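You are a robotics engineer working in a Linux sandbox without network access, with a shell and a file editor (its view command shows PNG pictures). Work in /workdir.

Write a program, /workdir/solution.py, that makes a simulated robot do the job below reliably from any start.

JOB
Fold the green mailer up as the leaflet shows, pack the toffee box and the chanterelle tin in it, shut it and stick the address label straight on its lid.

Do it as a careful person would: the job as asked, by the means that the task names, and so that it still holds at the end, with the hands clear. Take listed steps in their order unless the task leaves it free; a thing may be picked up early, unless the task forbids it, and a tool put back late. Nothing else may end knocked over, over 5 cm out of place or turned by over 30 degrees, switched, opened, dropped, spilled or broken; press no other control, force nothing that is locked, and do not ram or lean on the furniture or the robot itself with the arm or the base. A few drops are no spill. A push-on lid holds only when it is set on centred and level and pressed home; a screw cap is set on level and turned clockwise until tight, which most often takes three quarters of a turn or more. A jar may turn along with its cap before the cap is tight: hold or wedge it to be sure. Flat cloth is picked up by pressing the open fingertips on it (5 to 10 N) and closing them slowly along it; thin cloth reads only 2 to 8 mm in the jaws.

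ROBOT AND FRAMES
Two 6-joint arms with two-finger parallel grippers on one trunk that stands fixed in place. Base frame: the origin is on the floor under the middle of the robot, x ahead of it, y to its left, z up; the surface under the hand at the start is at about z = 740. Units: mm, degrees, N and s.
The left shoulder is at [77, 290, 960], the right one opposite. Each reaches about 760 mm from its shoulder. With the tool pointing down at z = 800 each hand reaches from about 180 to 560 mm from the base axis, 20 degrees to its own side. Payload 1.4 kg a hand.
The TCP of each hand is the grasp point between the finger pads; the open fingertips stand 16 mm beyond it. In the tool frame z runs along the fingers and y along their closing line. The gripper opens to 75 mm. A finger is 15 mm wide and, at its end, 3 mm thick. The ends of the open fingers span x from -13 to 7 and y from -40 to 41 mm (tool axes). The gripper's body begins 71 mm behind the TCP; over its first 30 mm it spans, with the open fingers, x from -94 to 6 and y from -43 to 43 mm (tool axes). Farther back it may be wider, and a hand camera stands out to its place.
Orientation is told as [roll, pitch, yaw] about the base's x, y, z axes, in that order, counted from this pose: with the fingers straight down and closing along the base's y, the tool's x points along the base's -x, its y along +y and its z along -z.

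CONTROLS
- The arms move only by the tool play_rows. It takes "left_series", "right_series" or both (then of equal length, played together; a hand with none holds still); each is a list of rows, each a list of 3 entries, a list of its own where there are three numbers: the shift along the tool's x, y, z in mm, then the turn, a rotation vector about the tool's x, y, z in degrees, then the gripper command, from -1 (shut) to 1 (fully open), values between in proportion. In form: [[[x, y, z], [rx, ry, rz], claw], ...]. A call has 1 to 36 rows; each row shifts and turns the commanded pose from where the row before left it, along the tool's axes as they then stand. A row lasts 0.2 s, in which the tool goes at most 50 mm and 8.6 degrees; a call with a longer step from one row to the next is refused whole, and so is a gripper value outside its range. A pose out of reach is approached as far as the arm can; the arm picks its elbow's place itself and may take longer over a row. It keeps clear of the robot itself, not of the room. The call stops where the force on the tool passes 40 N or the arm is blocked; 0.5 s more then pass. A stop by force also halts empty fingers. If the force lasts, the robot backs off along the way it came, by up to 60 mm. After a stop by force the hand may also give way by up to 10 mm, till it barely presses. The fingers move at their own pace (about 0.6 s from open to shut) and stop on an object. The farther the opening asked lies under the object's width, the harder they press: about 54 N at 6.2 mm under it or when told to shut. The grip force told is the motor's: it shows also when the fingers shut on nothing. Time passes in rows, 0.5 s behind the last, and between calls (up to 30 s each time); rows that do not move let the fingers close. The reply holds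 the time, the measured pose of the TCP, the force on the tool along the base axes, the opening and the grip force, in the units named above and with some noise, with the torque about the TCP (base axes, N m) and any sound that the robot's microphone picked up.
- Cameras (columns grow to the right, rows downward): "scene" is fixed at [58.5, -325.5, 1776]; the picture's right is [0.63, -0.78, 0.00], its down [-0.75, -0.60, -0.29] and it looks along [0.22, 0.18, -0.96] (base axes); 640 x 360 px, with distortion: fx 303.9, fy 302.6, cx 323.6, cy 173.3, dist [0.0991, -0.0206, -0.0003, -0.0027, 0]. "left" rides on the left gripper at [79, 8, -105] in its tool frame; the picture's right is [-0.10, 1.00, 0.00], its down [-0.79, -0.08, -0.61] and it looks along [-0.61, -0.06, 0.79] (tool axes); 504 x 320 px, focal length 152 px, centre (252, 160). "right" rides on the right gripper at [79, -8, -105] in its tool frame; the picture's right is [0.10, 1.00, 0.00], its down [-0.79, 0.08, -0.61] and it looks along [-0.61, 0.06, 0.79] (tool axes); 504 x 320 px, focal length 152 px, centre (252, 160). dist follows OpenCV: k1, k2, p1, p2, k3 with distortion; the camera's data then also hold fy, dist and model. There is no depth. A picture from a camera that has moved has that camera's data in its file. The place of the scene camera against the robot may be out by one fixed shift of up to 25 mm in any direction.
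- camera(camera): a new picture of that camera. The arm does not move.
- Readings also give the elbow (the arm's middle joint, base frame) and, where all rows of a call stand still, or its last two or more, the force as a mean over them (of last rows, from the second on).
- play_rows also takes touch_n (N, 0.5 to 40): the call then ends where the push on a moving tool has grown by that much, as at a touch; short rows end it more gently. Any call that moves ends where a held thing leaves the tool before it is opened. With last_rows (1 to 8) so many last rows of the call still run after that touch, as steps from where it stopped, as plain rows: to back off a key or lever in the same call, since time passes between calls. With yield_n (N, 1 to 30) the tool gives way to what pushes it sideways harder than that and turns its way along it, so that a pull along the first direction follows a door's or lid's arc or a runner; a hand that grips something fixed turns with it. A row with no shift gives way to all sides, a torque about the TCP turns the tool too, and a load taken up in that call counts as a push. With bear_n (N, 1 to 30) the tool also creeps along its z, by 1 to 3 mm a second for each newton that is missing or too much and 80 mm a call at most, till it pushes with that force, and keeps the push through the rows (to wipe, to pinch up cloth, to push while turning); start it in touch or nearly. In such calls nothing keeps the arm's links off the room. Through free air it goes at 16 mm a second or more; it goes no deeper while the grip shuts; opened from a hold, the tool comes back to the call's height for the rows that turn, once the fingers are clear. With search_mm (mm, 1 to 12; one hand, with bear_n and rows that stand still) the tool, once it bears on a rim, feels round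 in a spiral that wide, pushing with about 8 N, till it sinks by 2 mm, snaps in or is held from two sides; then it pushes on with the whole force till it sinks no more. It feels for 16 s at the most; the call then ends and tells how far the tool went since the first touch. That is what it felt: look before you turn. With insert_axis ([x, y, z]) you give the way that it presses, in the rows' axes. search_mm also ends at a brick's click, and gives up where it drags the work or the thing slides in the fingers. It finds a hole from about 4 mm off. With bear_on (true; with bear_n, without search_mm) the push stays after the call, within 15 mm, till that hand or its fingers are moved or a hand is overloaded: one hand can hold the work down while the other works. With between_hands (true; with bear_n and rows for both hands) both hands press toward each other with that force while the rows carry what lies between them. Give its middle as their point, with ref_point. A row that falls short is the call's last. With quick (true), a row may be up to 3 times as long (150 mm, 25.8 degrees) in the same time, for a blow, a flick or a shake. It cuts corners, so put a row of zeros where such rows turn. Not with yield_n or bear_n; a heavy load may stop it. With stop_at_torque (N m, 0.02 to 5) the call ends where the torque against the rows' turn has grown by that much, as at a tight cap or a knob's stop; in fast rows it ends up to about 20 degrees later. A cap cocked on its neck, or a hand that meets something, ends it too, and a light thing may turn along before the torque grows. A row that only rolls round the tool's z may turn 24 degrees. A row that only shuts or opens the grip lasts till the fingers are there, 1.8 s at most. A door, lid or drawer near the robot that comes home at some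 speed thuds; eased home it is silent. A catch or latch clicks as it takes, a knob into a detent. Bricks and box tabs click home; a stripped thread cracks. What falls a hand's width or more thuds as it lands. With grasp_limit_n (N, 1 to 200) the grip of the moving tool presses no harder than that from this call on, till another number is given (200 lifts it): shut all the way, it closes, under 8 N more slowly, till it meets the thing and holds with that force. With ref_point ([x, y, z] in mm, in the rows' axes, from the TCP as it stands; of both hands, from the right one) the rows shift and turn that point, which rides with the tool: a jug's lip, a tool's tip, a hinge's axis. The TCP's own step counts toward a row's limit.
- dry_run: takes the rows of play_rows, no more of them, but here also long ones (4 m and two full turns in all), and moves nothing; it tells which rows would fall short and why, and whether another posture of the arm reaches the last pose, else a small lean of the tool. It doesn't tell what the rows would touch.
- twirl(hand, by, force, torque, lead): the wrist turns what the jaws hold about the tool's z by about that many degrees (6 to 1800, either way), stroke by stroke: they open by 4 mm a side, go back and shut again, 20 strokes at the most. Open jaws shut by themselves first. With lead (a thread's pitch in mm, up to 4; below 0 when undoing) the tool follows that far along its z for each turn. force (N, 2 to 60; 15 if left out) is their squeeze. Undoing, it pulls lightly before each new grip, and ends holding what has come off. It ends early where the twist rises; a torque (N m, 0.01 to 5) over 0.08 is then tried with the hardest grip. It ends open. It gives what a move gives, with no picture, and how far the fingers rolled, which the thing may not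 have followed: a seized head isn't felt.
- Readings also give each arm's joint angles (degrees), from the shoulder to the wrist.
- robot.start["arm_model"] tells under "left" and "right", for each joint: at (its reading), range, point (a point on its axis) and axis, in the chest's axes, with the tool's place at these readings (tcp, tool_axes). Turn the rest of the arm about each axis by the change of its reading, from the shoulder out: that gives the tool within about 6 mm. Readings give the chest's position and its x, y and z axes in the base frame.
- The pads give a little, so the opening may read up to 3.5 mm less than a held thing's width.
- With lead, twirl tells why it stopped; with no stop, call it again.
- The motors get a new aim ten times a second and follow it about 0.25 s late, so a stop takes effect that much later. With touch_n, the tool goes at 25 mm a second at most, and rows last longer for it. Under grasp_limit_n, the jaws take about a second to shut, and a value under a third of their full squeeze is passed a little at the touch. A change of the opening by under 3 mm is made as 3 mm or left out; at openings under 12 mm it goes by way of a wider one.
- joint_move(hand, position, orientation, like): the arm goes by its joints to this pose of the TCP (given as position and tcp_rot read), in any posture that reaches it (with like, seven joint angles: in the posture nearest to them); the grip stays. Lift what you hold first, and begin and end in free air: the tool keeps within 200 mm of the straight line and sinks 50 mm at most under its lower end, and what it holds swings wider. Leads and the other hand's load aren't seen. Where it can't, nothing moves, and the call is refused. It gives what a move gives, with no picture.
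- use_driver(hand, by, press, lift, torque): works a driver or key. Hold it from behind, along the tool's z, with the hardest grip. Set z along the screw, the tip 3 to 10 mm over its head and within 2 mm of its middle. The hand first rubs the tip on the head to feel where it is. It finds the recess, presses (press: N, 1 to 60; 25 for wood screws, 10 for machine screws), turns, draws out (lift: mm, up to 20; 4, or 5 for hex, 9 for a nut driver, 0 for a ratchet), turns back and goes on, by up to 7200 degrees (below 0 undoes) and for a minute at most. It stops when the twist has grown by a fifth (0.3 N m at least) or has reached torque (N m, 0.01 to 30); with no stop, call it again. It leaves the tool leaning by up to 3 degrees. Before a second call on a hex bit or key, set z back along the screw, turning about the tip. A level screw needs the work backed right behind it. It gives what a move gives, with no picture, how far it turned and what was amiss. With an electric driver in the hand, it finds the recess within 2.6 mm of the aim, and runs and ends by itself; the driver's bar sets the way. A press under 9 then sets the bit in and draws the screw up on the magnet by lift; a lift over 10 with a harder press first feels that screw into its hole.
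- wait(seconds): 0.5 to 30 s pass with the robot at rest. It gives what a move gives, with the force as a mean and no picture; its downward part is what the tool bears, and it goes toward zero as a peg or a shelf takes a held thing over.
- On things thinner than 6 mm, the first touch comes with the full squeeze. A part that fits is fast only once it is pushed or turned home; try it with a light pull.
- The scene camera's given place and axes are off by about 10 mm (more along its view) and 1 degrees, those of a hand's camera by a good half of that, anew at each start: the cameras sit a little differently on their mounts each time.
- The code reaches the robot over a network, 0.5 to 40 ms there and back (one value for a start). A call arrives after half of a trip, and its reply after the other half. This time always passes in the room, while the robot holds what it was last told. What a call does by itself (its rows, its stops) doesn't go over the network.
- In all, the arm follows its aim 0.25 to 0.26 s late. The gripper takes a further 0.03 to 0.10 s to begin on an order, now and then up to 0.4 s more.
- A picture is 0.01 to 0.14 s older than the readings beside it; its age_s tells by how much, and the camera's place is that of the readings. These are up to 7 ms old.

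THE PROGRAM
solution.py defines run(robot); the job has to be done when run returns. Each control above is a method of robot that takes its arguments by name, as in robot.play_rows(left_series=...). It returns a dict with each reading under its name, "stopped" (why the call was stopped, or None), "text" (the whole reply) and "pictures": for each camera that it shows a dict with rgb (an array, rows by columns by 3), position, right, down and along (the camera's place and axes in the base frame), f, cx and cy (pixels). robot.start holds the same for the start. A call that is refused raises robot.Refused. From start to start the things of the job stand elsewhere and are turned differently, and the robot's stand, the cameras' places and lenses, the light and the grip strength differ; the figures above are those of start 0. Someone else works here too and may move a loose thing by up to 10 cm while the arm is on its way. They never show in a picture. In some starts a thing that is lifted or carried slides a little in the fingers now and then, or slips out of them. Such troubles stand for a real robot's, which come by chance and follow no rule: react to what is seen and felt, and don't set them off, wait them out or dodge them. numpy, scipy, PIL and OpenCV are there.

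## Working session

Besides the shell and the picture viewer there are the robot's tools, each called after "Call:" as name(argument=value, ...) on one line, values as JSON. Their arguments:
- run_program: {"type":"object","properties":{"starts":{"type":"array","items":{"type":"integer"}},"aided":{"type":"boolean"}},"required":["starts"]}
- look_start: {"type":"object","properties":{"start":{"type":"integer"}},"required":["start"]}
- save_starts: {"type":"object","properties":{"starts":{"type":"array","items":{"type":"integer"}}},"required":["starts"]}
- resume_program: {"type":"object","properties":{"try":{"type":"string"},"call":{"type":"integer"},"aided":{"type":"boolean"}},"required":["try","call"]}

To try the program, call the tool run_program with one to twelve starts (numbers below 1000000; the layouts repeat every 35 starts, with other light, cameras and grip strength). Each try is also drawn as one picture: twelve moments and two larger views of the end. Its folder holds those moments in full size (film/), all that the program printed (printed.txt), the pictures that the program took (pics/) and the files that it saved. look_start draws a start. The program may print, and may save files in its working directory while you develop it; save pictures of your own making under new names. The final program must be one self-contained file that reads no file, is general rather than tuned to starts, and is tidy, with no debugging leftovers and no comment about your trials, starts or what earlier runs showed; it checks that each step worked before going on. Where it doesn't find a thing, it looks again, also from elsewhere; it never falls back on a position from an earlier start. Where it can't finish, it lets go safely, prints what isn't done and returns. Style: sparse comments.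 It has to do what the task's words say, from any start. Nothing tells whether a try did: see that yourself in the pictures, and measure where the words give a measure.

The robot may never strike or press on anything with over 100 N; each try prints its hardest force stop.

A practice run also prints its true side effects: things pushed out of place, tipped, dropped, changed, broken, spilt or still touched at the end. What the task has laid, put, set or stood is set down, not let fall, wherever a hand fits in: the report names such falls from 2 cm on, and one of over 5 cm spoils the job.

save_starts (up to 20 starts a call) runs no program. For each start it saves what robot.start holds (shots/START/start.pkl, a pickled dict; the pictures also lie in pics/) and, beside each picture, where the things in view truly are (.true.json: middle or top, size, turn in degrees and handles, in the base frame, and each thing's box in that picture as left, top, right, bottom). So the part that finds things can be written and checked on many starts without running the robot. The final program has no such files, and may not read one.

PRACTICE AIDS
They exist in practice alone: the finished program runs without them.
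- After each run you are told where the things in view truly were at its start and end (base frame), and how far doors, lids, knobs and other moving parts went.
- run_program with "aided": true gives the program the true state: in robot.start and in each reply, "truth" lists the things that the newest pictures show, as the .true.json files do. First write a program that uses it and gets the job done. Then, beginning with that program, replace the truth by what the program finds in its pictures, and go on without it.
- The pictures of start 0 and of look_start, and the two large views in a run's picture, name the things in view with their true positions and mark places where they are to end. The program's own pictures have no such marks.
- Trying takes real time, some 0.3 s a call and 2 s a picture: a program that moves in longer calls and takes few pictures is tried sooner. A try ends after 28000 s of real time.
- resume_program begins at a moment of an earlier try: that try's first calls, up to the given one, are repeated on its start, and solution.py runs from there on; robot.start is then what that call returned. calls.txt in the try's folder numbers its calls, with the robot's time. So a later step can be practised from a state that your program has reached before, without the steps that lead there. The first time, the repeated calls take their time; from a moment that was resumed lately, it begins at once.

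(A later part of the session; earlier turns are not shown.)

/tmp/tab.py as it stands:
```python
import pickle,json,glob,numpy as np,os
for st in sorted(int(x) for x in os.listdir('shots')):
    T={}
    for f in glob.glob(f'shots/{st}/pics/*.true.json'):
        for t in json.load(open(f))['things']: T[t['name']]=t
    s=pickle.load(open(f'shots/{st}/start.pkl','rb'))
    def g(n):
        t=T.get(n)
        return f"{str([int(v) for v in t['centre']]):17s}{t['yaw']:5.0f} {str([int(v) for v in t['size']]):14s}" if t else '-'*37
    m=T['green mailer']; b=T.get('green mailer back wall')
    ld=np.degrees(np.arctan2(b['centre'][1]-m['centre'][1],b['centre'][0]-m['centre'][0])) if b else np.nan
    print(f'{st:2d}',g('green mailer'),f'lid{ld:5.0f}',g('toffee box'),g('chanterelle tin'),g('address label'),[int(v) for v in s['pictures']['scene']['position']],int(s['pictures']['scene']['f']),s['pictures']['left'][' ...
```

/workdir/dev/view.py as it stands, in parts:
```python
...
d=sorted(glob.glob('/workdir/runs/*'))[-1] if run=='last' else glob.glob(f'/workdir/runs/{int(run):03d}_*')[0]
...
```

```bash
cd /workdir; cat dev/s6.py | tail -60; cat dev/s7.py; python3 /tmp/tab.py; nproc; free -g
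```

```text
exec(open('/workdir/dev/s5.py').read())
def thing(d,n): return [t for t in d.last['truth'] if t['name']==n][0]
def pack(d,M,name,z):
    h='left'; d.pic('scene'); t=thing(d,name); c=V(*t['centre']); best=None
    for tilt in(0,10,20,30,40):
        for yaw in(t['yaw'],t['yaw']+180,t['yaw']-180):
            R=rpy([0,-tilt,yaw]); m=min(d.kin[h].ik(c+V(0,0,dz)-R@TIP,R)[1] for dz in(0,70))
            if m>8 and best is None: best=tilt,R
    tilt,R=best; print(name,tilt,to_rpy(R)); at=V(c[0],c[1],745)
    d.jgo(h,*W(d,h,at+V(0,0,70),R,g=1)); mv(d,h,W(d,h,at,R,g=1),step=20); d.play({h:[W(d,h,at,R)]},grasp_limit_n=20); print('gap',d.last['left_finger_gap'])
    mv(d,h,W(d,h,at+V(0,0,100),R)); o=(0,tilt,90)
    d.play({h:d.jpath(h,*PM(d,h,M,(-10,220,105),o))}); mv(d,h,PM(d,h,M,(0,0,90),o)); print('F',d.F(h)); mv(d,h,PM(d,h,M,(0,0,z+15),o),step=20); mv(d,h,PM(d,h,M,(0,0,z+5),o,(0,0,-2)),step=5)
    g=gp(t['size'][1]+10); mv(d,h,(*d.cmd[h][:2],g)); mv(d,h,PM(d,h,M,(0,0,90),o,g=g),PM(d,h,M,(-10,220,105),o,g=g),step=20); d.play({h:[(*d.cmd[h],g)]},grasp_limit_n=200); d.pic('scene'); print(thing(d,name),d.ang())
def fold(d,h,L,S,phis,N,o):
    mv(d,h,*[PF(d,h,L,S(p)[0],o,S(p)[2],np.interp(p,[-10,15,100,130],[0,N,N,N*.7])*S(p)[1]) for p in phis],step=10); tm(d,h,L,'fold')
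def tuck(d,h,L):
    o=(5,12,90); r=40
    S=lambda ph,r=r,off=4:(V(-r*sind(ph)+off*cosd(ph),20,110.5+r*cosd(ph)+off*sind(ph)),V(-cosd(ph),0,-sind(ph)),GAP(ph,r))
    d.play({h:d.jpath(h,*PF(d,h,L,(30,30,180),o,60))})
    fold(d,h,L,S,range(-30,136,15),7.5,o)
    mv(d,h,PM(d,h,L,(-8,20,80),o,g=gp(28)),PM(d,h,L,(-1.5,20,76),o),step=6); d.wait(6); tm(d,h,L,'flat')
    B=lambda ph,r=r,N=0:PF(d,h,L,S(ph,r)[0],o,60,N*S(ph)[1])
    mv(d,h,PM(d,h,L,(-1.5,20,78),o,g=gp(60))); mv(d,h,B(120,r,1),B(90),B(60,50),PF(d,h,L,(-20,60,170),o,60),step=12); tm(d,h,L,'off')
def wing(d,h,L):
    def S(ph,off=4):
        r=np.interp(ph,[70,130],[38,28]); return V(-r*sind(ph)+off*cosd(ph),82.5+r*cosd(ph)+off*sind(ph),43),V(-cosd(ph),-sind(ph),0),GAP(ph,r)
    d.play({h:d.jpath(h,*PF(d,h,L,(40,160,70),SIDE,50))}); mv(d,h,PF(d,h,L,(38,118,43),SIDE,50),step=15)
    fold(d,h,L,S,range(-15,136,15),5,SIDE)
    mv(d,h,PM(d,h,L,(-6,60,43),SIDE,g=gp(24)),PM(d,h,L,(-1.5,57,43),SIDE),step=6); d.wait(3); tm(d,h,L,'flat')
def flaps(d):
    M=MF(d); l=-25; h='right'; H='left'
    mv(d,H,PM(d,H,M,(-60,150,200),(20,10,45),g=gp(40)))
    grab(d,h,M,l); M=MF(d); swing(d,h,M,l,15); M=MF(d); L=LF(M,15); mv(d,h,PM(d,h,L,(0,68,42),SIDE,(0,0,-8))); d.mark('held')
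    tuck(d,H,L); wing(d,H,L); mv(d,H,PM(d,H,L,(-1.5,57,43),SIDE,(0,0,-8)))
    mv(d,h,PM(d,h,L,(0,68,42),SIDE,g=gp(40))); mv(d,h,PM(d,h,L,(0,165,80),SIDE,g=gp(40)),step=15); tm(d,H,L)
    wing(d,h,L); unwing(d,h,L); unwing(d,H,L); d.pic('scene','flaps'); d.mark('flaps')
def shut(d):
    M=MF(d); H='left'; h='right'
    G=lambda v,u,z,pitch=0,N=0:W(d,H,M.P(v,u,z),M.R@rot([1,0,0],-40)@ori(H,36,0,90),M.R@V(N,0,0))
    A=lambda l,N:(lambda L:W(d,h,L.P(7,0,np.interp(l,[20,55,70,85],[85,65,65,85])),M.R@ori(h,0,50,15),L.R@V(-N,0,0)))(LF(M,l))
    d.play({H:d.jpath(H,*G(-95,70,100)),h:d.jpath(h,*PM(d,h,M,(95,130,170),(15,45,0)))}); mv(d,H,G(-72,5,40),G(-60,5,35),step=15); tm(d,H,M,'stop')
    mv(d,h,A(-15,0),step=20)
    for l in(10,30,45,57): mv(d,h,A(l,4),step=10); tm(d,h,M,l)
    mv(d,H,G(-68,10,55),G(-64,20,84),step=10); tm(d,H,M,'up'); mv(d,H,G(-47,20,82),step=10); tm(d,H,M,'in')
    for l in(62,67): mv(d,h,A(l,4),step=10); tm(d,h,M,l)
    print(between(d.meas(H),d.meas(h),0,0)); d.pic('scene','in')
    mv(d,H,G(-70,35,84,28),G(-100,100,120),step=10); tm(d,h,M,'out')
    for l in(78,85,90): mv(d,h,A(l,3),step=10); tm(d,h,M,l)
    mv(d,h,A(90,12),step=5); d.wait(3); tm(d,h,M); mv(d,h,up(d,h,100),step=10); mv(d,H,PM(d,H,M,(-85,140,120),(15,45,90))); d.wait(10); d.pic('scene','shut'); tm(d,h,M); d.mark('shut')
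exec(open('/workdir/dev/s6.py').read())
def lab(d):
    t=[t for t in d.last['truth'] if t['name']=='address label']; f=[t for t in d.last['truth'] if t['name']=='label feeder']
    print(f'[{d.n}]',[(x['centre'],x['yaw'],x['tilt'],x['foot_top_z']) for x in t+f],'F',d.F('right'),'gap',d.last['right_finger_gap'])
def peel(d):
    h='right'; t=thing(d,'address label'); L=Frame(t['centre'],t['yaw']); L.c=L.P(-33,0,75)
    def P(x,z,beta,gap): return W(d,h,L.P(x,0,z),L.R@ori(h,90-beta,0,90),g=gp(gap),pt=TIP+V(0,gap/2,0)*sg)
    sg=np.sign(-(ori(h,0,0,90)[:,1])[0])
    d.jgo(h,*P(-45,40,50,50)); d.pic('right','a'); mv(d,h,P(-40,-20,50,50),P(-12,-20,50,50),step=10); d.pic('right','b'); d.pic('scene','b'); lab(d); d.mark('b')
    mv(d,h,P(-10,-10,50,40),P(-8,0,50,25),P(-6,4,50,12),P(-5,5,50,0),step=4); d.wait(1); d.pic('right','c'); d.pic('scene','c'); lab(d); d.mark('c')
    for i,(x,z) in enumerate(((-5,20),(5,50),(15,80),(15,120),(15,170))):
        mv(d,h,P(x,z,50,0),step=6); d.pic('scene',f'd{i}'); lab(d)
    d.pic('right','e'); d.mark('e')
def peel(d,beta=65,yw=-90):
    h='right'; t=thing(d,'address label'); L=Frame(t['centre'],t['yaw']); L.c=L.P(-33,0,75)
    def P(x,z,gap): return W(d,h,L.P(x,0,z),L.R@ori(h,90-beta,0,yw),g=gp(gap),pt=TIP+V(0,gap/2,0)*sg)
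    sg=np.sign(-(ori(h,0,0,yw)[:,1])[0])
    d.jgo(h,*P(-45,70,50)); mv(d,h,P(-38,-18,60),P(-18,-18,60),step=10); lab(d)
    mv(d,h,P(-14,-8,50),P(-10,0,35),P(-6,5,20),P(-4,7,10),P(-3,7,0),step=4); d.wait(1); d.pic('right','c'); lab(d)
    mv(d,h,P(-3,20,0),P(10,50,0),P(35,85,0),P(35,130,0),step=8); d.pic('scene','d'); lab(d); d.mark('peeled')
def twist(d,M,N):
    h='left'; C=lambda t,z,F=0:(lambda f:W(d,h,f.P(0,0,z),f.R@rpy([0,-22,-85]),(0,0,-F),1))(Frame(M.c+(N.c-M.c)*t,(np.degrees(np.arctan2(M.R[1,0],M.R[0,0]))*(1-t)+np.degrees(np.arctan2(N.R[1,0],N.R[0,0]))*t)-90))
    d.jgo(h,*C(0,110)); mv(d,h,C(0,70),C(0,64,8),step=8); mv(d,h,*[C(t,64,8) for t in np.linspace(0,1,9)[1:]],step=15,ang=5); mv(d,h,C(1,110)); mv(d,h,W(d,h,N.P(170,0,150),ori(h,10,20,0))); print(d.ang())
def lay(d,beta=65,yw=-90):
    h='right'; H='left'; M=MF(d)
    R=M.R@ori(h,90-beta,0,yw); P=lambda v,z,R=R,gap=0,u=-19:W(d,h,M.P(v,u,z),R,g=gp(gap))
    d.jgo(h,*P(15,175)); d.pic('scene'); t=thing(d,'address label'); lab(d); c=M.R.T@(V(*t['centre'])-M.c); far=c+57*V(cosd(t['tilt']),0,-sind(t['tilt'])); print('far',far)
    e=V(57,-19,63)-far; v0,u0,z0=15+e[0],-19+e[1],175+e[2]
    mv(d,h,P(v0,z0+8,u=u0),P(v0,z0-3,u=u0),step=5); d.pic('scene','touch'); lab(d); d.mark('touch')
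    for k,(dv,z) in enumerate(((-10,138),(-24,116),(-36,95),(-44,80))):
        mv(d,h,P(v0+dv,z,u=u0),step=6); d.pic('scene',f'lay{k}'); lab(d)
    d.mark('laid')
    Q=lambda v,z,F=0,gap=50:W(d,H,M.P(v,-19,z),M.R@rot([0,0,1],180)@ori(H,0,0,0)@np.eye(3) if 0 else M.R@rot([0,1,0],35)@rpy([0,0,-90]),(0,0,-F))
    d.jgo(H,*Q(60,120)); mv(d,H,Q(35,70),Q(35,63,6),step=8); d.pic('scene','press'); lab(d)
    mv(d,h,P(v0-44,80,u=u0,gap=20)); d.pic('scene','open'); lab(d); mv(d,h,P(v0-60,80,u=u0,gap=20),P(v0-90,130,u=u0,gap=20),step=6); d.pic('scene','away'); lab(d); d.mark('away')
    mv(d,H,Q(-50,63,6),step=10); mv(d,H,Q(-50,100),Q(150,150)); d.pic('scene','end'); lab(d)
def lay(d,beta=65,yw=90,Z0=3):
    h='right'; H='left'; M=MF(d); M.c=M.P(40,0,Z0)
    R=M.R@ori(h,90-beta,0,yw); P=lambda v,z,R=R,gap=0,u=-19:W(d,h,M.P(v,u,z),R,g=gp(gap))
    d.jgo(H,*W(d,H,V(380,250,900),ori(H,10,10,0)))
    d.jgo(h,*P(15,125)); d.pic('scene'); t=thing(d,'address label'); lab(d); c=M.R.T@(V(*t['centre'])-M.c); far=c+57*V(cosd(t['tilt']),0,-sind(t['tilt'])); print('far',far)
    e=V(57,-19,0)-far; v0,u0,z0=15+e[0],-19+e[1],125+e[2]
    mv(d,h,P(v0,z0+8,u=u0),P(v0,z0-3,u=u0),step=5); d.pic('scene','a'); lab(d); d.mark('touch')
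    for k,(dv,z) in enumerate(((-10,75),(-24,53),(-36,32),(-44,17))):
        mv(d,h,P(v0+dv,z,u=u0),step=6); d.pic('scene',f'b{k}'); lab(d)
    d.mark('laid')
    mv(d,h,P(v0-44,17,u=u0,gap=16)); d.pic('scene','c'); lab(d); mv(d,h,P(v0-60,14,u=u0,gap=16),step=4); d.pic('scene','d'); lab(d); mv(d,h,P(v0-90,14,u=u0,gap=16),P(v0-100,70,u=u0,gap=16),step=6); d.pic('scene','e'); lab(d); d.mark('away')
    d.wait(5); d.pic('scene'); lab(d)
def off(d):
    h='right'; H='left'; M=MF(d); M.c=M.P(40,0,3); p,R=d.cmd[h]
    Q=lambda v,z,F=0,u=85:W(d,H,M.P(v,u,z),M.R@ori(H,0,55,90),(0,0,-F))
    d.jgo(H,*Q(50,50,0,130)); mv(d,H,Q(45,10),Q(45,0,15),step=8)
    mv(d,h,(p,R,gp(16)))
    for i,(v,z) in enumerate(((-14,-6),(-22,-8),(-28,-8),(-36,-8),(-46,-8),(-60,-8))):
        mv(d,h,(p+M.R@V(v,0,z),R,gp(16)),step=3); d.wait(1); d.pic('scene',f'a{i}'); lab(d)
    mv(d,h,(p+M.R@V(-70,-200,80),R,-1)); d.pic('scene','b'); lab(d)
    mv(d,H,Q(45,30),Q(45,30,0,-19),Q(45,0,8,-19),Q(-50,0,8,-19),Q(-50,40,0,-19),step=10); d.jgo(H,*W(d,H,V(380,250,900),ori(H,10,10,0))); d.pic('scene','c'); lab(d)
 0 [315, -50, 741]    -88 [186, 113, 3]  lid    2 [475, 174, 749]   -153 [110, 45, 18]  [362, 327, 749]      1 [90, 52, 18]   [268, -418, 815]  -113 [76, 114, 0]   [58, -325, 1776] 303 151.7 959
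 1 [400, 17, 741]      14 [186, 113, 3]  lid  104 [461, 317, 749]    -91 [110, 45, 18]  [305, 362, 749]   -100 [90, 52, 18]   [240, -363, 815]  -107 [76, 114, 0]   [-529, -881, 2031] 493 151.7 960
 2 [548, -29, 741]    120 [186, 113, 3]  lid -150 [450, 341, 749]    -72 [110, 45, 18]  [338, 261, 749]   -165 [90, 52, 18]   [485, -396, 815]   -53 [76, 114, 0]   [229, -1068, 1532] 493 151.7 959
 3 [444, -81, 741]    -67 [186, 113, 3]  lid   23 [459, 329, 749]     -9 [110, 45, 18]  [511, 172, 749]   -112 [90, 52, 18]   [464, -414, 815]   -82 [76, 114, 0]   [79, -1312, 1891] 493 151.7 960
 4 [455, 11, 741]    -105 [186, 113, 3]  lid  nan [608, 248, 749]   -173 [110, 45, 18]  [395, 333, 749]    -52 [90, 52, 18]   [598, -357, 815]   -74 [76, 114, 0]   [245, 714, 1924] 458 151.7 960
 5 [397, 9, 741]     -145 [186, 113, 3]  lid  -54 [573, 321, 749]     46 [110, 45, 18]  [404, 250, 749]   -150 [90, 52, 18]   [403, -365, 815]  -118 [76, 114, 0]   [295, 641, 1458] 404 151.7 960
 6 [507, 142, 741]   -164 [186, 113, 3]  lid  -74 [558, 404, 749]   -133 [110, 45, 18]  [369, 421, 749]   -119 [90, 52, 18]   [399, -291, 815]   -70 [76, 114, 0]   [192, -563, 1518] 350 151.7 960
 7 [465, -100, 741]   -86 [186, 113, 3]  lid    4 [620, 238, 749]    -25 [110, 45, 18]  [416, 262, 749]   -162 [90, 52, 18]   [392, -425, 815]  -105 [76, 114, 0]   [-119, 729, 1675] 493 151.7 960
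 8 [393, 36, 741]    -130 [186, 113, 3]  lid  nan [516, 339, 749]    170 [110, 45, 18]  [362, 292, 749]    -56 [90, 52, 18]   [452, -413, 815]  -103 [76, 114, 0]   [341, -707, 1530] 409 151.7 960
 9 [406, 167, 741]    -58 [186, 113, 3]  lid   32 [448, 443, 749]   -116 [110, 45, 18]  [265, 455, 749]   -108 [90, 52, 18]   [361, -348, 815]   -53 [76, 114, 0]   [7, 897, 1854] 467 151.7 959
10 [448, 16, 741]    -179 [186, 113, 3]  lid  -90 [595, 214, 749]    -37 [110, 45, 18]  [458, 313, 749]    -46 [90, 52, 18]   [569, -438, 815]   -77 [76, 114, 0]   [271, 693, 1374] 362 151.7 960
11 [368, -53, 741]   -170 [186, 113, 3]  lid  -79 [458, 122, 749]   -166 [110, 45, 18]  [310, 124, 749]   -162 [90, 52, 18]   [299, -443, 815]  -107 [76, 114, 0]   [190, 644, 1797] 493 151.7 960
12 [516, 137, 741]    165 [186, 113, 3]  lid -105 [545, 323, 749]   -148 [110, 45, 18]  [365, 365, 749]     71 [90, 52, 18]   [533, -354, 815]   -76 [76, 114, 0]   [441, 824, 1361] 377 151.7 960
13 [358, -89, 741]    -75 [186, 113, 3]  lid   15 [435, 302, 749]    -33 [110, 45, 18]  [321, 255, 749]     86 [90, 52, 18]   [394, -426, 815]   -70 [76, 114, 0]   [157, 664, 1355] 493 151.7 960
14 [463, 39, 741]     -13 [186, 113, 3]  lid   77 [394, 369, 749]     76 [110, 45, 18]  [461, 522, 749]    149 [90, 52, 18]   [345, -230, 815]   -74 [76, 114, 0]   [212, 1038, 1802] 493 151.7 960
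15 [386, 220, 741]     42 [186, 113, 3]  lid  132 [600, 389, 749]    117 [110, 45, 18]  [447, 499, 749]    -53 [90, 52, 18]   [372, -274, 815]   -96 [76, 114, 0]   [91, 1129, 1574] 493 151.7 959
16 [571, 8, 741]       84 [186, 113, 3]  lid  174 [544, 350, 749]     96 [110, 45, 18]  [412, 383, 749]    139 [90, 52, 18]   [437, -359, 815]  -123 [76, 114, 0]   [378, -785, 1391] 392 151.7 960
17 [432, -74, 741]    118 [186, 113, 3]  lid -151 [501, 246, 749]     99 [110, 45, 18]  [377, 292, 749]     -5 [90, 52, 18]   [404, -374, 815]   -83 [76, 114, 0]   [233, -781, 1352] 480 151.7 960
18 [512, 132, 741]     62 [186, 113, 3]  lid  153 [685, 481, 749]    -49 [110, 45, 18]  [531, 426, 749]     10 [90, 52, 18]   [614, -210, 815]   -65 [76, 114, 0]   [-572, 1454, 2230] 493 151.7 960
19 [389, 52, 741]    -116 [186, 113, 3]  lid  nan [443, 344, 749]    -28 [110, 45, 18]  [292, 285, 749]     68 [90, 52, 18]   [361, -477, 815]   -60 [76, 114, 0]   [17, -794, 1368] 402 151.7 960
20 [407, -102, 741]     0 [186, 113, 3]  lid   89 [441, 236, 749]    -38 [110, 45, 18]  [316, 350, 749]     84 [90, 52, 18]   [399, -331, 815]   -88 [76, 114, 0]   [235, -746, 1359] 493 151.7 960
21 [396, 48, 741]      93 [186, 113, 3]  lid -177 [487, 345, 749]    156 [110, 45, 18]  [318, 368, 749]     52 [90, 52, 18]   [234, -234, 815]   -96 [76, 114, 0]   [328, -690, 1412] 475 151.7 960
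22 [460, -41, 742]    -87 [186, 113, 3]  lid  nan [387, 278, 749]    112 [110, 45, 18]  [277, 209, 749]     48 [90, 52, 18]   [337, -423, 815]   -93 [76, 114, 0]   [335, 508, 1592] 405 151.7 960
23 [393, -118, 741]  -104 [186, 113, 3]  lid  -13 [485, 296, 749]    -80 [110, 45, 18]  [368, 184, 749]     90 [90, 52, 18]   [516, -381, 815]  -119 [76, 114, 0]   [-113, 1096, 1905] 493 151.7 960
24 [354, -96, 741]    -92 [186, 113, 3]  lid   -2 [631, 183, 749]     -8 [110, 45, 18]  [513, 121, 749]     71 [90, 52, 18]   [553, -372, 815]   -72 [76, 114, 0]   [160, -569, 1574] 438 151.7 959
25 [322, 131, 741]   -158 [186, 113, 3]  lid  -68 [463, 336, 749]    -64 [110, 45, 18]  [288, 382, 749]    -25 [90, 52, 18]   [314, -314, 815]  -106 [76, 114, 0]   [171, 805, 1372] 491 151.7 960
26 [401, 37, 741]    -155 [186, 113, 3]  lid  -65 [376, 330, 749]    -50 [110, 45, 18]  [258, 207, 749]     10 [90, 52, 18]   [405, -388, 815]   -52 [76, 114, 0]   [-584, -1604, 1990] 493 151.7 959
27 [511, 55, 741]      41 [186, 113, 3]  lid  132 [280, 425, 749]    -58 [110, 45, 18]  [380, 470, 749]    103 [90, 52, 18]   [398, -362, 815]  -126 [76, 114, 0]   [-90, 919, 1784] 493 151.7 960
28 [390, -7, 741]     -85 [186, 113, 3]  lid  nan [438, 402, 749]    180 [110, 45, 18]  [559, 314, 749]     11 [90, 52, 18]   [548, -293, 815]   -81 [76, 114, 0]   [394, -700, 1311] 419 151.7 959
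29 [415, 198, 741]   -130 [186, 113, 3]  lid  nan [543, 460, 749]     -8 [110, 45, 18]  [374, 446, 749]   -122 [90, 52, 18]   [376, -217, 815]   -92 [76, 114, 0]   [-232, 1387, 1720] 493 151.7 960
30 [368, -82, 741]    -97 [186, 113, 3]  lid  nan [546, 130, 749]    142 [110, 45, 18]  [299, 189, 749]     34 [90, 52, 18]   [309, -405, 815]  -121 [76, 114, 0]   [72, -834, 1349] 477 151.7 960
31 [401, 155, 741]   -105 [186, 113, 3]  lid  -15 [585, 331, 749]   -172 [110, 45, 18]  [565, 503, 749]   -173 [90, 52, 18]   [538, -251, 815]   -90 [76, 114, 0]   [57, -1086, 1953] 493 151.7 960
32 [478, 23, 741]      19 [186, 113, 3]  lid  109 [619, 305, 749]    179 [110, 45, 18]  [460, 387, 749]     93 [90, 52, 18]   [372, -348, 815]  -111 [76, 114, 0]   [294, -685, 1526] 365 151.7 960
33 [416, -94, 741]    -79 [186, 113, 3]  lid   11 [608, 235, 749]     98 [110, 45, 18]  [373, 217, 749]     54 [90, 52, 18]   [550, -446, 815]   -69 [76, 114, 0]   [347, -707, 1555] 354 151.7 960
34 [423, 106, 741]    -74 [186, 113, 3]  lid  nan [672, 307, 749]   -172 [110, 45, 18]  [517, 452, 749]    -31 [90, 52, 18]   [597, -203, 815]  -117 [76, 114, 0]   [295, 1029, 1689] 493 151.7 959
35 [315, -50, 741]    -88 [186, 113, 3]  lid    2 [475, 174, 749]   -153 [110, 45, 18]  [362, 327, 749]      1 [90, 52, 18]   [268, -418, 815]  -113 [76, 114, 0]   [302, -848, 1429] 474 151.7 960
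36 [400, 17, 741]      14 [186, 113, 3]  lid  104 [461, 317, 749]    -91 [110, 45, 18]  [305, 362, 749]   -100 [90, 52, 18]   [240, -363, 815]  -107 [76, 114, 0]   [-202, 1638, 2215] 493 151.7 960
37 [548, -29, 741]    120 [186, 113, 3]  lid -150 [450, 341, 749]    -72 [110, 45, 18]  [338, 261, 749]   -165 [90, 52, 18]   [485, -396, 815]   -53 [76, 114, 0]   [108, -971, 1628] 493 151.7 960
70 [315, -50, 741]    -88 [186, 113, 3]  lid  nan [475, 174, 749]   -153 [110, 45, 18]  [362, 327, 749]      1 [90, 52, 18]   [268, -418, 815]  -113 [76, 114, 0]   [294, -634, 1661] 370 151.7 960
71 [400, 17, 741]      14 [186, 113, 3]  lid  104 [461, 317, 749]    -91 [110, 45, 18]  [305, 362, 749]   -100 [90, 52, 18]   [240, -363, 815]  -107 [76, 114, 0]   [159, 712, 1454] 386 151.7 959
2
               total        used        free      shared  buff/cache   available
Mem:               3           0           3           0           0           3
Swap:              0           0           0
```

```bash
cd /workdir; cat dev/geo.py; cat dev/mock.py; cat dev/view.py; cat solution.py; ls runs | tail -20; cat /tmp/lab2.py; cat shots/10/pics/*scene*.true.json | python3 -c "import json,sys; d=json.load(sys.stdin); [print(t) for t in (d if isinstance(d,list) else d['things'])]" | cut -c1-330
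```

```text
exec(open('/workdir/dev/st.py').read())
import cv2
def _P():
    P={'base':(None,None,None,[(-56.5,-93),(56.5,-93),(56.5,93),(-56.5,93)])}
    P['fw']=('base',(-56.5,0),(0,1),[(-56.5,-90),(-117.5,-90),(-117.5,90),(-56.5,90)])
    P['bw']=('base',(56.5,0),(0,-1),[(56.5,-90),(117.5,-90),(117.5,90),(56.5,90)])
    P['l']=('bw',(117.5,0),(0,-1),[(117.5,-82.5),(228,-82.5),(228,82.5),(117.5,82.5)])
    P['tf']=('l',(228,0),(0,-1),[(228,-78),(262,-78),(271,-75.5),(277.5,-69),(280,-60),(280,60),(277.5,69),(271,75.5),(262,78),(228,78)])
    for n,s in (('l',1),('r',-1)):
        m=lambda L:[(a,s*b) for a,b in L]; ear=[(59,90),(59,140.5),(99.5,140.5),(114.5,115.5),(114.5,90)]
        P[n+'fe']=('fw',(0,s*90),(s,0),m([(-a,b) for a,b in ear])); P[n+'be']=('bw',(0,s*90),(s,0),m(ear))
        P[n+'lw']=('l',(0,s*82.5),(s,0),m([(119.5,82.5),(122.5,96),(129.5,108),(144,122.5),(163,133),(201.5,133),(218.5,82.5)]))
        P[n+'ow']=('base',(0,s*93),(s,0),m([(-57,93),(57,93),(57,154),(-57,154)]))
        P[n+'wt']=(n+'ow',(0,s*154),(s,0),m([(-53.5,154),(53.5,154),(53.5,161),(-53.5,161)]))
        P[n+'iw']=(n+'wt',(0,s*161),(s,0),m([(-53.5,161),(53.5,161),(51.5,220.5),(-51.5,220.5)]))
    return P
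PAN=_P()
def poses(a):
    X={'base':(np.eye(3),V(0,0,1.5))}
    for k,(par,o,ax,_) in PAN.items():
        if par:
            R,t=X[par]; r=rot([*ax,0],a.get(k,0)+1e-9); o=V(*o,0); X[k]=(R@r,R@(o-r@o)+t)
    return X
def _seg(a,b,s=4): a,b=V(*a),V(*b); n=int(np.linalg.norm(b-a)/s)+2; return a+(b-a)*np.linspace(0,1,n)[:,None]
def grip(gap=0):
    out={'tip':[],'fing':[],'plate':[],'cyl':[],'cam':[]}
    for z in np.arange(16,-58,-4.):
        x0=np.interp(-z,[-16,-4,15,41,53],[-3.5,-13,-30,-52,-91]); t=np.interp(-z,[-16,0,20,40,57],[2,6,11,19,28])
        for s in(1,-1):
            for y in (gap/2,gap/2+t): out['tip' if z>5 else 'fing'].append(_seg((x0,s*y,z),(7,s*y,z)))
    for z in (-62,-76,-90):
        c=[(-94,-48,z),(8,-48,z),(8,48,z),(-94,48,z)]
        out['plate']+=[_seg(c[i],c[i-1]) for i in range(4)]
    for z in range(-90,-230,-10): out['cyl'].append(np.array([(-43+30*cosd(t),30*sind(t),z) for t in range(0,360,15)]))
    out['cam']+=[_seg((0,y,-117),(80,y,-117)) for y in(-8,8)]+[V(86+i,j,-114+k)[None] for i in(-14,0,14) for j in(-22,0,22) for k in(-14,0,14)]
    return {k:np.vstack(v) for k,v in out.items()}
_G={}
def cloud(p,R,gap=0):
    g=_G.setdefault(round(gap),None) or _G.__setitem__(round(gap),grip(gap)) or _G[round(gap)]
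    return {k:v@R.T+p for k,v in g.items()}
def pdist(Q,poly):
    A=np.array(poly,float);B=np.roll(A,-1,0);E=B-A;D=Q[:,None,:2]-A
    t=np.clip((D*E).sum(2)/(E*E).sum(1),0,1); d=np.linalg.norm(D-t[...,None]*E,axis=2).min(1)
    c=E[:,0]*D[...,1]-E[:,1]*D[...,0]; ins=(c>=0).all(1)|(c<=0).all(1)
    return np.hypot(np.where(ins,0,d),Q[:,2])-1.5
def clear(M,a,p,R,gap=0,skip=(),lim=15):
    C=cloud(M.R.T@(p-M.c),M.R.T@R,gap); X=poses(a); out={}
    for part,Q in C.items():
        if part!='tip' and part!='fing' and Q[:,2].min()<lim: out[part+':table']=round(Q[:,2].min())
        for k,(Rk,t) in X.items():
            if k in skip and part in('tip','fing'): continue
            dd=pdist((Q-t)@Rk,PAN[k][3]).min()
            if dd<lim: out[part+':'+k]=round(dd)
    return out
def between(a,b,ga=0,gb=0):
    from scipy.spatial import cKDTree
    A=np.vstack(list(cloud(*a[:2],ga).values()));B=np.vstack(list(cloud(*b[:2],gb).values())); return round(cKDTree(A).query(B)[0].min())
_st=pickle.load(open('/workdir/shots/10/start.pkl','rb')); KIN={h:Kin(_st,h) for h in('left','right')}
def chk(M,a,h,at,R,gap=0,skip=(),other=None,tag='',pt=TIP):
    p=M.P(*at)-R@pt; q,m,j=KIN[h].ik(p,R)
    print(tag,h[0],V(*at).round(),'ik',round(m),'J%d'%j,clear(M,a,p,R,gap,skip),'' if other is None else f'hands {between((p,R),other,gap,other[2])}')
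    return p,R,gap
def ori(h,pitch,lean,yaw=0):
    """pitch: tip leads away from the robot; lean: tip leads toward the other hand; yaw>0: camera swings outward"""
    s=1 if h=='left' else -1
    z=V(np.tan(np.radians(pitch)),-s*np.tan(np.radians(lean)),-1); z/=np.linalg.norm(z)
    return Rot.align_vectors([z],[V(0,0,-1)])[0].as_matrix()@rpy([0,0,-s*yaw])
# kinematic stand-in: python3 dev/mock.py x y yaw   (runs solution.py, reports unreachable rows and close hands)
import sys,os; os.makedirs('/tmp/mock',exist_ok=True); os.chdir('/tmp/mock')
G={}; exec(open('/workdir/dev/geo.py').read(),G); globals().update({k:G[k] for k in('np','Rot','pickle','KIN','rpy','to_rpy','between','V')})
class Mock:
    def __init__(s,M):
        s.truth=[dict(name='address label',centre=[465,-20,820],yaw=-85,tilt=68,foot_top_z=0),dict(name='green mailer',centre=[M[0],M[1],741],yaw=M[2],tilt=0)]+[dict(name='green mailer '+n,now=20) for n in('lid','tuck flap','front wall','back wall','left lid wing','right lid wing')]
        st=pickle.load(open('/workdir/shots/10/start.pkl','rb')); s.st=st; s.pose={h:(np.array(st[h+'_position']),rpy(st[h+'_tcp_rot'])) for h in KIN}; s.q={h:KIN[h].q0 for h in KIN}; s.gap={h:75 for h in KIN}; s.n=0; s.start=s.reply()
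    def reply(s):
        r=dict(s.st,stopped=None,text='',truth=s.truth)
        for h in KIN: r.update({h+'_position':s.pose[h][0],h+'_tcp_rot':to_rpy(s.pose[h][1]),h+'_finger_gap':s.gap[h],h+'_joint angles':np.insert(np.degrees(s.q[h]),2,0)})
        return r
    def camera(s,camera): s.n+=1; return s.reply()
    def wait(s,seconds): s.n+=1; return s.reply()
    def play_rows(s,left_series=None,right_series=None,**kw):
        s.n+=1; S={h:x for h,x in(('left',left_series),('right',right_series)) if x}; bad={}; near=99
        for i in range(max(map(len,S.values()))):
            for h,x in S.items():
                p,R=s.pose[h]; t,w,g=x[i]; assert np.linalg.norm(t)<=50 and np.linalg.norm(w)<=8.6,(s.n,h,x[i])
                s.pose[h]=p+R@t,R@Rot.from_rotvec(w,degrees=True).as_matrix(); s.gap[h]=(g+1)*37.5; s.q[h],m,j=KIN[h].ik(*s.pose[h],s.q[h])
                if m<3 and m<bad.get(h,(99,))[0]: bad[h]=(round(m),'J%d'%j,s.pose[h][0].round(),to_rpy(s.pose[h][1]).round())
            if np.linalg.norm(s.pose['left'][0]-s.pose['right'][0])<300: near=min(near,between(s.pose['left'],s.pose['right'],s.gap['left'],s.gap['right']))
        if bad or near<32: print('!!',s.n,bad,'hands',near,file=sys.stderr)
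        return s.reply()
if __name__=='__main__':
    N={}; exec(open('/workdir/solution.py').read(),N); sys.stdout=open('/tmp/mock/out.txt','w'); r=Mock([float(a) for a in sys.argv[1:4]])
    init=N['Dev'].__init__
    def ini(s,robot,res=None):
        init(s,robot,res); robot.pose=dict(s.cmd); robot.n=s.n
        for h in KIN: robot.q[h]=KIN[h].ik(*s.cmd[h])[0]
        s.last=robot.reply()
    N['Dev'].__init__=ini; N['run'](r); print('ok',r.n,file=sys.stderr)
import sys,glob,cv2,numpy as np,pickle
# usage: view.py run scale cols item... ; item = file prefix in pics/ or pkl name, optional @x0,y0,x1,y1
run=sys.argv[1]
d=sorted(glob.glob('/workdir/runs/*'))[-1] if run=='last' else glob.glob(f'/workdir/runs/{int(run):03d}_*')[0]
sc=float(sys.argv[2]);cols=int(sys.argv[3]);ims=[]
for it in sys.argv[4:]:
    crop=None
    if '@' in it: it,c=it.split('@');crop=[int(v) for v in c.split(',')]
    fs=sorted(glob.glob(f'{d}/{it}.pkl'),key=lambda f:__import__('os').path.getmtime(f)) or sorted(glob.glob(f'{d}/pics/{it}.png')) or sorted(glob.glob(f'{d}/{it}.png'))
    for f in fs:
        im=pickle.load(open(f,'rb'))['pic']['rgb'][:,:,::-1] if f.endswith('pkl') else cv2.imread(f)
        if crop: im=im[crop[1]:crop[3],crop[0]:crop[2]]
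        im=cv2.resize(im,None,fx=sc,fy=sc,interpolation=cv2.INTER_CUBIC if sc>1 else cv2.INTER_AREA)
        cv2.putText(im,f.split('/')[-1][:-4],(3,14),0,0.5,(0,255,255),1); ims.append(im)
H=max(i.shape[0] for i in ims);W=max(i.shape[1] for i in ims)
out=np.zeros((H*((len(ims)+cols-1)//cols),W*cols,3),np.uint8)
for k,i in enumerate(ims): out[k//cols*H:k//cols*H+i.shape[0],k%cols*W:k%cols*W+i.shape[1]]=i
cv2.imwrite('/tmp/a.png',out);print(d,len(ims),out.shape)
exec(open('/workdir/dev/s7.py').read())
def run(robot):
    d=Dev(robot,(62,'laid')); d.only=['l']; off(d)
047_start10
048_start10
048_start20
048_start27
048_start3
049_start10
050_start10
051_start10
052_start10
053_start10
054_start10
055_start10
056_start10
057_start10
058_start10
059_start10
060_start28
061_start10
062_start28
063_start28
import sys; sys.argv=['x']; __name__='x'
exec(open('/tmp/lab.py').read())
def seed(k,h,p,R):
    q=k.q0.copy(); w=p-R@V(44,0,166)*V(1,1,1); q[0]=np.arctan2(w[1]-k.P[0][1],w[0]-k.P[0][0]); q[5]=0; return q
def test(c,yaw,psi,beta,flip,h='right'):
    F=rot([0,0,1],yaw+90); R=labR(yaw,psi,beta,flip); at=V(*c)+F@(V(-33,0,0)+rot([0,1,0],beta)@V(-9,-np.interp(psi,[-60,-20,20,60],[-24,0,0,24]),0)); p=at-R@TIP
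    k=KIN[h]; q,m,j=k.ik(p,R,seed(k,h,p,R))
    if m<4: return 0
    Q=np.vstack(list(cloud(p,R,16).values())); P=k.fk(q,True)[2]; A=np.vstack([np.linspace(P[2],P[3],8),np.linspace(P[3],P[4],3)])
    if min(boxd(Q,V(-200,-430,785),V(162,430,852)),boxd(A,V(-200,-430,785),V(162,430,852))-40)<10: return 0
    U=np.linspace(P[0]-V(0,0,60),P[1],4),np.linspace(P[1],P[2],8)[:6]; U=np.vstack(U)
    if np.linalg.norm(Q[::7,None]-U,axis=2).min()<60 or np.linalg.norm(A[4:,None]-U,axis=2).min()<95: return 0
    if Q[:,2].min()<750: return 0
    if boxd((Q-c)@F,V(-33,-60,-75),V(85,60,0))<2: return 0
    return 1
for st in range(35):
    T={}
    for f in glob.glob(f'/workdir/shots/{st}/pics/*.true.json'):
        for t in json.load(open(f))['things']: T[t['name']]=t
    t=T['address label']; s=''
    for h,psi,fl in(('right',0,1),('right',0,-1),('right',25,1),('right',45,1),('right',60,1),('left',-45,1),('left',-45,-1),('left',-80,1)):
        s+=' '+''.join('#' if test(t['centre'],t['yaw'],psi,b,fl,h) else '.' for b in(0,15,30,45,60,75,90))
    print(f"{st:2d} {t['centre'][0]:4.0f} {t['centre'][1]:5.0f} {t['yaw']:5.0f} ",s)
{'name': 'green mailer', 'centre': [448.0, 16.0, 741.0], 'size': [186.0, 113.0, 3.0], 'yaw': -179.0, 'tilt': 0, 'foot_top_z': [740.0, 743.0], 'box': [290, 206, 373, 251]}
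{'name': 'toffee box', 'centre': [595.0, 214.0, 749.0], 'size': [110.0, 45.0, 18.0], 'yaw': -37.0, 'tilt': 0, 'foot_top_z': [740.0, 758.0], 'box': [222, 249, 265, 296]}
{'name': 'green mailer inside', 'top': [448.0, 12.0, 743.0], 'size': [142.0, 86.0], 'yaw': -179.0}
{'name': 'chanterelle tin', 'centre': [458.0, 313.0, 749.0], 'size': [90.0, 52.0, 18.0], 'yaw': -46.0, 'tilt': 0, 'foot_top_z': [740.0, 758.0], 'box': [263, 302, 308, 358]}
{'name': 'address label', 'centre': [569.0, -438.0, 815.0], 'size': [76.0, 114.0, 0.0], 'yaw': -77.0, 'tilt': 0, 'foot_top_z': [814.0, 816.0], 'box': [318, 113, 351, 125]}
{'name': 'green mailer right back ear', 'centre': [334.0, -70.0, 741.0], 'handles': [[314.0, -67.0, 741.0]], 'moves': 'turns', 'axis': [-0.01, 1.0, 0.0], 'pivot': [359.0, -72.0, 741.0], 'now': 0.0, 'shut_open': [90.0, 0.0], 'box': [372, 205, 394, 223]}
{'name': 'green mailer right lid wing', 'centre': [345.0, -158.0, 741.0], 'handles': [[324.0, -169.0, 741.0]], 'moves': 'turns', 'axis': [-0.01, 1.0, 0.0], 'pivot': [367.0, -155.0, 741.0], 'now': 0.0, 'shut_open': [90.0, 0.0], 'box': [373, 183, 396, 205]}
{'name': 'green mailer right outer wall', 'centre': [324.0, 15.0, 741.0], 'moves': 'turns', 'axis': [-0.01, 1.0, 0.0], 'pivot': [354.0, 15.0, 741.0], 'now': -0.0, 'shut_open': [90.0, 0.0], 'box': [365, 219, 398, 257]}
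{'name': 'green mailer right wall top', 'centre': [290.0, 15.0, 741.0], 'moves': 'turns', 'axis': [-0.01, 1.0, 0.0], 'pivot': [293.0, 15.0, 741.0], 'now': -0.0, 'shut_open': [90.0, 0.0], 'box': [392, 224, 399, 257]}
{'name': 'green mailer right inner wall', 'centre': [256.0, 14.0, 741.0], 'handles': [[234.0, 14.0, 741.0]], 'moves': 'turns', 'axis': [-0.01, 1.0, 0.0], 'pivot': [286.0, 15.0, 741.0], 'now': -0.0, 'shut_open': [90.0, 0.0], 'box': [394, 225, 424, 261]}
{'name': 'green mailer back wall', 'centre': [448.0, -71.0, 741.0], 'moves': 'turns', 'axis': [-1.0, -0.01, 0.0], 'pivot': [448.0, -40.0, 741.0], 'now': -0.0, 'shut_open': [90.0, 0.0], 'box': [306, 193, 376, 219]}
{'name': 'green mailer lid', 'centre': [449.0, -156.0, 741.0], 'moves': 'turns', 'axis': [-1.0, -0.01, 0.0], 'pivot': [449.0, -101.0, 741.0], 'now': -0.0, 'shut_open': [90.0, 0.0], 'box': [315, 172, 379, 205]}
{'name': 'green mailer right front ear', 'centre': [332.0, 101.0, 741.0], 'handles': [[312.0, 97.0, 741.0]], 'moves': 'turns', 'axis': [-0.01, 1.0, 0.0], 'pivot': [357.0, 103.0, 741.0], 'now': -0.0, 'shut_open': [90.0, 0.0], 'box': [358, 251, 385, 272]}
{'name': 'green mailer tuck flap', 'centre': [450.0, -238.0, 741.0], 'handles': [[450.0, -257.0, 741.0]], 'moves': 'turns', 'axis': [-1.0, -0.01, 0.0], 'pivot': [450.0, -211.0, 741.0], 'now': -0.0, 'shut_open': [90.0, 0.0], 'box': [328, 164, 379, 182]}
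{'name': 'green mailer front wall', 'centre': [447.0, 103.0, 741.0], 'moves': 'turns', 'axis': [1.0, 0.01, 0.0], 'pivot': [447.0, 73.0, 741.0], 'now': 0.0, 'shut_open': [90.0, 0.0], 'box': [283, 234, 364, 270]}
{'name': 'green mailer left lid wing', 'centre': [554.0, -156.0, 741.0], 'handles': [[575.0, -167.0, 741.0]], 'moves': 'turns', 'axis': [0.01, -1.0, 0.0], 'pivot': [531.0, -153.0, 741.0], 'now': 0.0, 'shut_open': [90.0, 0.0], 'box': [304, 174, 325, 193]}
```

View /workdir/start0/pics/000_scene.png

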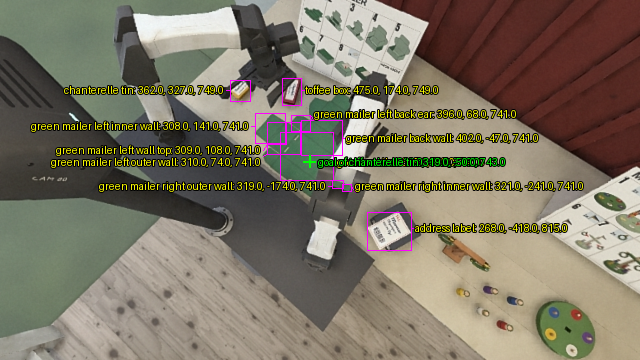

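```bash
cd /workdir; cat dev/st.py; cat /tmp/t1.py; cat runs/037_start10/printed.txt | cut -c1-170 | head -60; cat runs/063_start28/calls.txt | tail -5; ls runs/048_start10 runs/048_start10/pics | head -60
```

```text
exec(open('/workdir/dev/lib.py').read())
Z=V(0,0,1)
OTHER={'left':'right','right':'left'}
def tool(h,e,lean,pitch=0):
    """closing line along e (horizontal), tip leading along e by lean; pitch: tip leading away from the camera side"""
    yaw=np.degrees(np.arctan2(e[1],e[0]))-90; nat=-25 if h=='left' else 25
    yaw=(yaw-nat+90)%180-90+nat
    return rot(np.cross(e,Z),lean)@rpy([0,-pitch,yaw])
class Flap:
    """o: point on the hinge at table level, e: from the free edge toward the hinge"""
    def __init__(s,d,h,o,e,pitch=0): s.d,s.h,s.o,s.e,s.pitch=d,h,o,e,pitch
    def P(s,x,z,lean,N=0,U=0,g=-1): return W(s.d,s.h,s.o+s.e*x+Z*z,tool(s.h,s.e,lean,s.pitch),s.e*N+Z*U,g)
    def A(s,th,r,lean,N=0,off=4): return s.P(-r*cosd(th)-off*sind(th),r*sind(th)-off*cosd(th),lean,N*sind(th),N*cosd(th))
def up(d,h,dz=60):
    p,R=d.meas(h); return (p+Z*dz,R,d.g[h])
def hold(d,h,at,e,lean,F=22,enter=None):
    f=Flap(d,h,at,e); a=lean if enter is None else enter
    mv(d,h,f.P(0,25,a)); mv(d,h,f.P(0,8,a),f.P(0,3,a,0,-5),f.P(0,3,a,0,-12),f.P(0,3,lean,2,-F),step=8)
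    return f
def nudge(d,h,o,e,L,key,N=11,top=27):
    f=Flap(d,h,o,e); a=-12
    for rep in range(5):
        mv(d,h,f.P(-L-18,25,a),f.P(-L-7,4,a),f.P(-L-7,0,a,0,-5),f.P(-L-2,0,a,3,-5),f.P(-L-2,0,a,N,-5),step=12)
        A=lambda th,N=N:f.P(-2-L*cosd(th),L*sind(th)+2,min(a,-2-th),N)
        mv(d,h,*[A(t) for t in range(3,top+1,3)]); print('nudge',key,T(d).get(key),f.e@(d.meas(h)[0]+d.meas(h)[1]@TIP-o))
        if T(d)[key]>15: d.wait(3); mv(d,h,A(18,8),A(9,4),A(4,0),f.P(-L-18,15,a)); return
        mv(d,h,f.P(-L-5,25,a))
def step2(d):
    d.pic('scene'); M=MF(d); v=M.R[:,0]; hf='left' if v[1]<0 else 'right'; hb=OTHER[hf]
    U=-30*np.sign(M.R[0,1])
    d.play({hf:d.jpath(hf,*Flap(d,hf,M.P(-56.5,U,0),v).P(-80,60,-5)),hb:d.jpath(hb,*Flap(d,hb,M.P(5,U,0),-v).P(0,60,45))})
    f=hold(d,hb,M.P(5,U,0),-v,45); M=MF(d)
    nudge(d,hf,M.P(-56.5,U,0),v,61,'fw')
    mv(d,hb,f.P(0,3,45),f.P(0,50,45))
    d.play({hb:chain(d,hb,[Flap(d,hb,M.P(228,U,0),-v).P(-75,60,-5)]),hf:chain(d,hf,[up(d,hf,30),Flap(d,hf,M.P(165,U,0),v).P(0,50,45)])})
    M=MF(d); f=hold(d,hf,M.P(170,U,0),v,45); M=MF(d); d.pic('scene')
    nudge(d,hb,M.P(228,U,0),-v,52,'tf'); d.pic(hb,'tf')
    mv(d,hf,f.P(0,3,45),f.P(0,40,45)); M=MF(d)
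    f=hold(d,hf,M.P(-40,U,0),v,48); M=MF(d); d.mark('back')
    back(d)
def back(d):
    M=MF(d); v=M.R[:,0]; hf='left' if v[1]<0 else 'right'; hb=OTHER[hf];U=-30*np.sign(M.R[0,1])
    b=Flap(d,hb,M.P(56.5,U,0),-v)
    mv(d,hb,b.P(-240,15,35),b.P(-230,2,35),b.P(-214,2,35),step=15); st(d,hb,M,'under')
    for th,r,lean,N in ((15,210,35,1),(30,205,45,1),(45,200,60,1),(60,185,63,1),(75,130,63,2),(85,80,55,3),(95,52,50,5),(120,50,42,5),(135,50,38,5),(148,50,35,5)):
        mv(d,hb,b.A(th,r,lean,N),step=20); st(d,hb,M,th)
    d.pic('scene','roof'); d.wait(8)
    mv(d,hb,b.A(120,50,42,2),b.A(95,50,50),b.A(75,55,55),b.P(-90,50,55),step=20); st(d,hb,M,'off')
    f=Flap(d,hf,M.P(-40,U,0),v); mv(d,hf,f.P(0,3,48),f.P(-10,40,48),f.P(-100,30,35)); d.pic('scene','back'); st(d,hf,M); d.mark('front')
def front(d):
    M=MF(d); v=M.R[:,0]; hf='left' if v[1]<0 else 'right'; hb=OTHER[hf];U=-30*np.sign(M.R[0,1])
    f=Flap(d,hb,M.P(0,U,0),-v)
    g=Flap(d,hb,M.P(0,U,0),-v,35); g2=Flap(d,hb,M.P(0,U,0),-v,20)
    mv(d,hb,g.P(-130,120,30),g.P(-130,245,15),g.P(20,245,0),g.P(20,150,0),g2.P(20,60,0),f.P(15,30,0)); st(d,hb,M)
    mv(d,hb,f.P(0,8,0),f.P(0,3,0,0,-5),f.P(0,3,0,0,-15),f.P(0,3,36,2,-20),step=8); st(d,hb,M)
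    M=MF(d); b=Flap(d,hf,M.P(-56.5,U-25,0),v)
    mv(d,hf,b.P(-78,15,35),b.P(-68,2,35),b.P(-56,2,35),step=15); st(d,hf,M,'under')
    mv(d,hf,*[b.A(t,52,35,4) for t in (20,40,60,80,100,120,135,148)],step=15); st(d,hf,M,'over'); d.pic('scene','over'); d.wait(8)
    mv(d,hf,b.A(120,52,35,2),b.A(95,52,35),b.A(70,55,35),b.P(-70,60,30),step=20); st(d,hf,M,'off')
    mv(d,hb,f.P(0,3,0,0,-10),f.P(0,3,0),f.P(10,100,0),step=10); st(d,hb,M); d.pic('scene','up'); d.pic(hb,'up');d.pic(hf,'up'); d.mark('turn')
exec(open('/workdir/main.py').read())
import pickle,time
np.set_printoptions(precision=2,suppress=True,linewidth=170)
class Rb: pass
D=[]
for st in range(38):
    r=Rb(); r.start=pickle.load(open(f'/workdir/shots/{st}/start.pkl','rb')); H=Hands(r)
    for a in H.arms:
        if st==10: print(a.base,a.shoulder,a.links,a.hand,a.limits.T,a.joints,r.start[a.name+'_joint angles'],a.forward(a.joints)[0]-a.reading[0])
        v=View(H,a,r.start['pictures'][a.name]); D.append((fingertips([v])-v.pixels(FINGER_CORNERS,v.in_hand)).ravel())
        if st==10 and a.side==1: print(v.pixels(FINGER_CORNERS,v.in_hand),v.pixels(FINGER_CORNERS+X,v.in_hand),v.pixels(FINGER_CORNERS+Z,v.in_hand))
D=np.array(D); print(np.median(D,0),np.median(abs(D-np.median(D,0)),0)*1.5, np.median(D[:,2]-D[:,0]))
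[19] nudge r tip [272.  -28.1  24.8] lean [28.  0.] F [11. -6.  2.] M[448, 17, 742] -179 t0 fw=83 tf=29
[21] rel r tip [299.4 -30.   15.6] lean [12. -0.] F [-1.  2. -2.] M[448, 17, 742] -179 t0 fw=83 tf=11
[25] under r tip [277.7 -30.9   2.3] lean [-34.   0.] F [8. 4. 4.] M[448, 17, 741] -179 t0 fw=83 tf=11
[30] 72 r tip [100.9 -30.1 126.3] lean [-63.  -0.] F [ 1. -4.  0.] M[448, 17, 741] -179 t0 bw=57 fw=83 l=26 tf=13
[31] 78 r tip [ 77.4 -30.4  78.8] lean [-58.  -0.] F [ 3. -1.  2.] M[448, 17, 741] -179 t0 bw=71 fw=83 l=17 tf=13
[32] 85 r tip [ 57.8 -30.3  64.6] lean [-59.  -1.] F [ 3. -1.  3.] M[448, 17, 741] -179 t0 bw=90 fw=83 l=12 tf=13
[33] 105 r tip [ 39.3 -30.1  62.4] lean [-54.  -1.] F [4. 1. 4.] M[448, 17, 741] -179 t0 bw=106 fw=83 l=-5 tf=10
[34] 120 r tip [ 27.5 -30.2  56.7] lean [-51.  -0.] F [ 7. -3.  9.] M[448, 17, 741] -179 t0 bw=118 fw=83 l=-21 tf=8
[35] 135 r tip [ 15.3 -30.1  47. ] lean [-48.  -0.] F [ 4. -4. 10.] M[448, 17, 741] -179 t0 bw=134 fw=83 l=-41 tf=7
[36] 146 r tip [  9.8 -30.5  41.2] lean [-48.  -1.] F [ 6.  2. 13.] M[448, 17, 741] -179 t0 bw=141 fw=83 lbe=-11 l=-50 rbe=-11 tf=7
[39] off r tip [146.3 -29.4  41.8] lean [-55.   0.] F [-1. -2.  1.] M[448, 17, 741] -179 t0 bw=78 fw=83 l=-27 rbe=-2 tf=10
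[41]  l tip [-10.4 -31.5  97.7] lean [15. -0.] F [ 3.  6. -1.] M[448, 17, 741] -179 t0 bw=78 fw=83 l=-27 rbe=-2 tf=10
MARK turn 41
56 58.5 s camera
57 66.3 s play_rows
58 67.2 s play_rows
59 70.8 s play_rows
60 70.8 s camera
runs/048_start10:
cal.pk
calls.txt
film
film.png
log.pk
pics
printed.txt
solution.py

runs/048_start10/pics:
000_left.json
000_left.png
000_right.json
000_right.png
000_scene.json
000_scene.png
001_scene.json
001_scene.png
006_left.json
006_left.png
010_left.json
010_left.png
015_left.json
015_left.png
019_left.json
019_left.png
024_left.json
024_left.png
029_left.json
029_left.png
033_left.json
033_left.png
038_left.json
038_left.png
043_left.json
043_left.png
048_left.json
048_left.png
052_left.json
052_left.png
057_left.json
057_left.png
061_left.json
061_left.png
066_left.json
066_left.png
071_left.json
071_left.png
075_left.json
075_left.png
080_left.json
080_left.png
085_left.json
085_left.png
091_right.json
091_right.png
095_right.json
095_right.png
100_right.json
```

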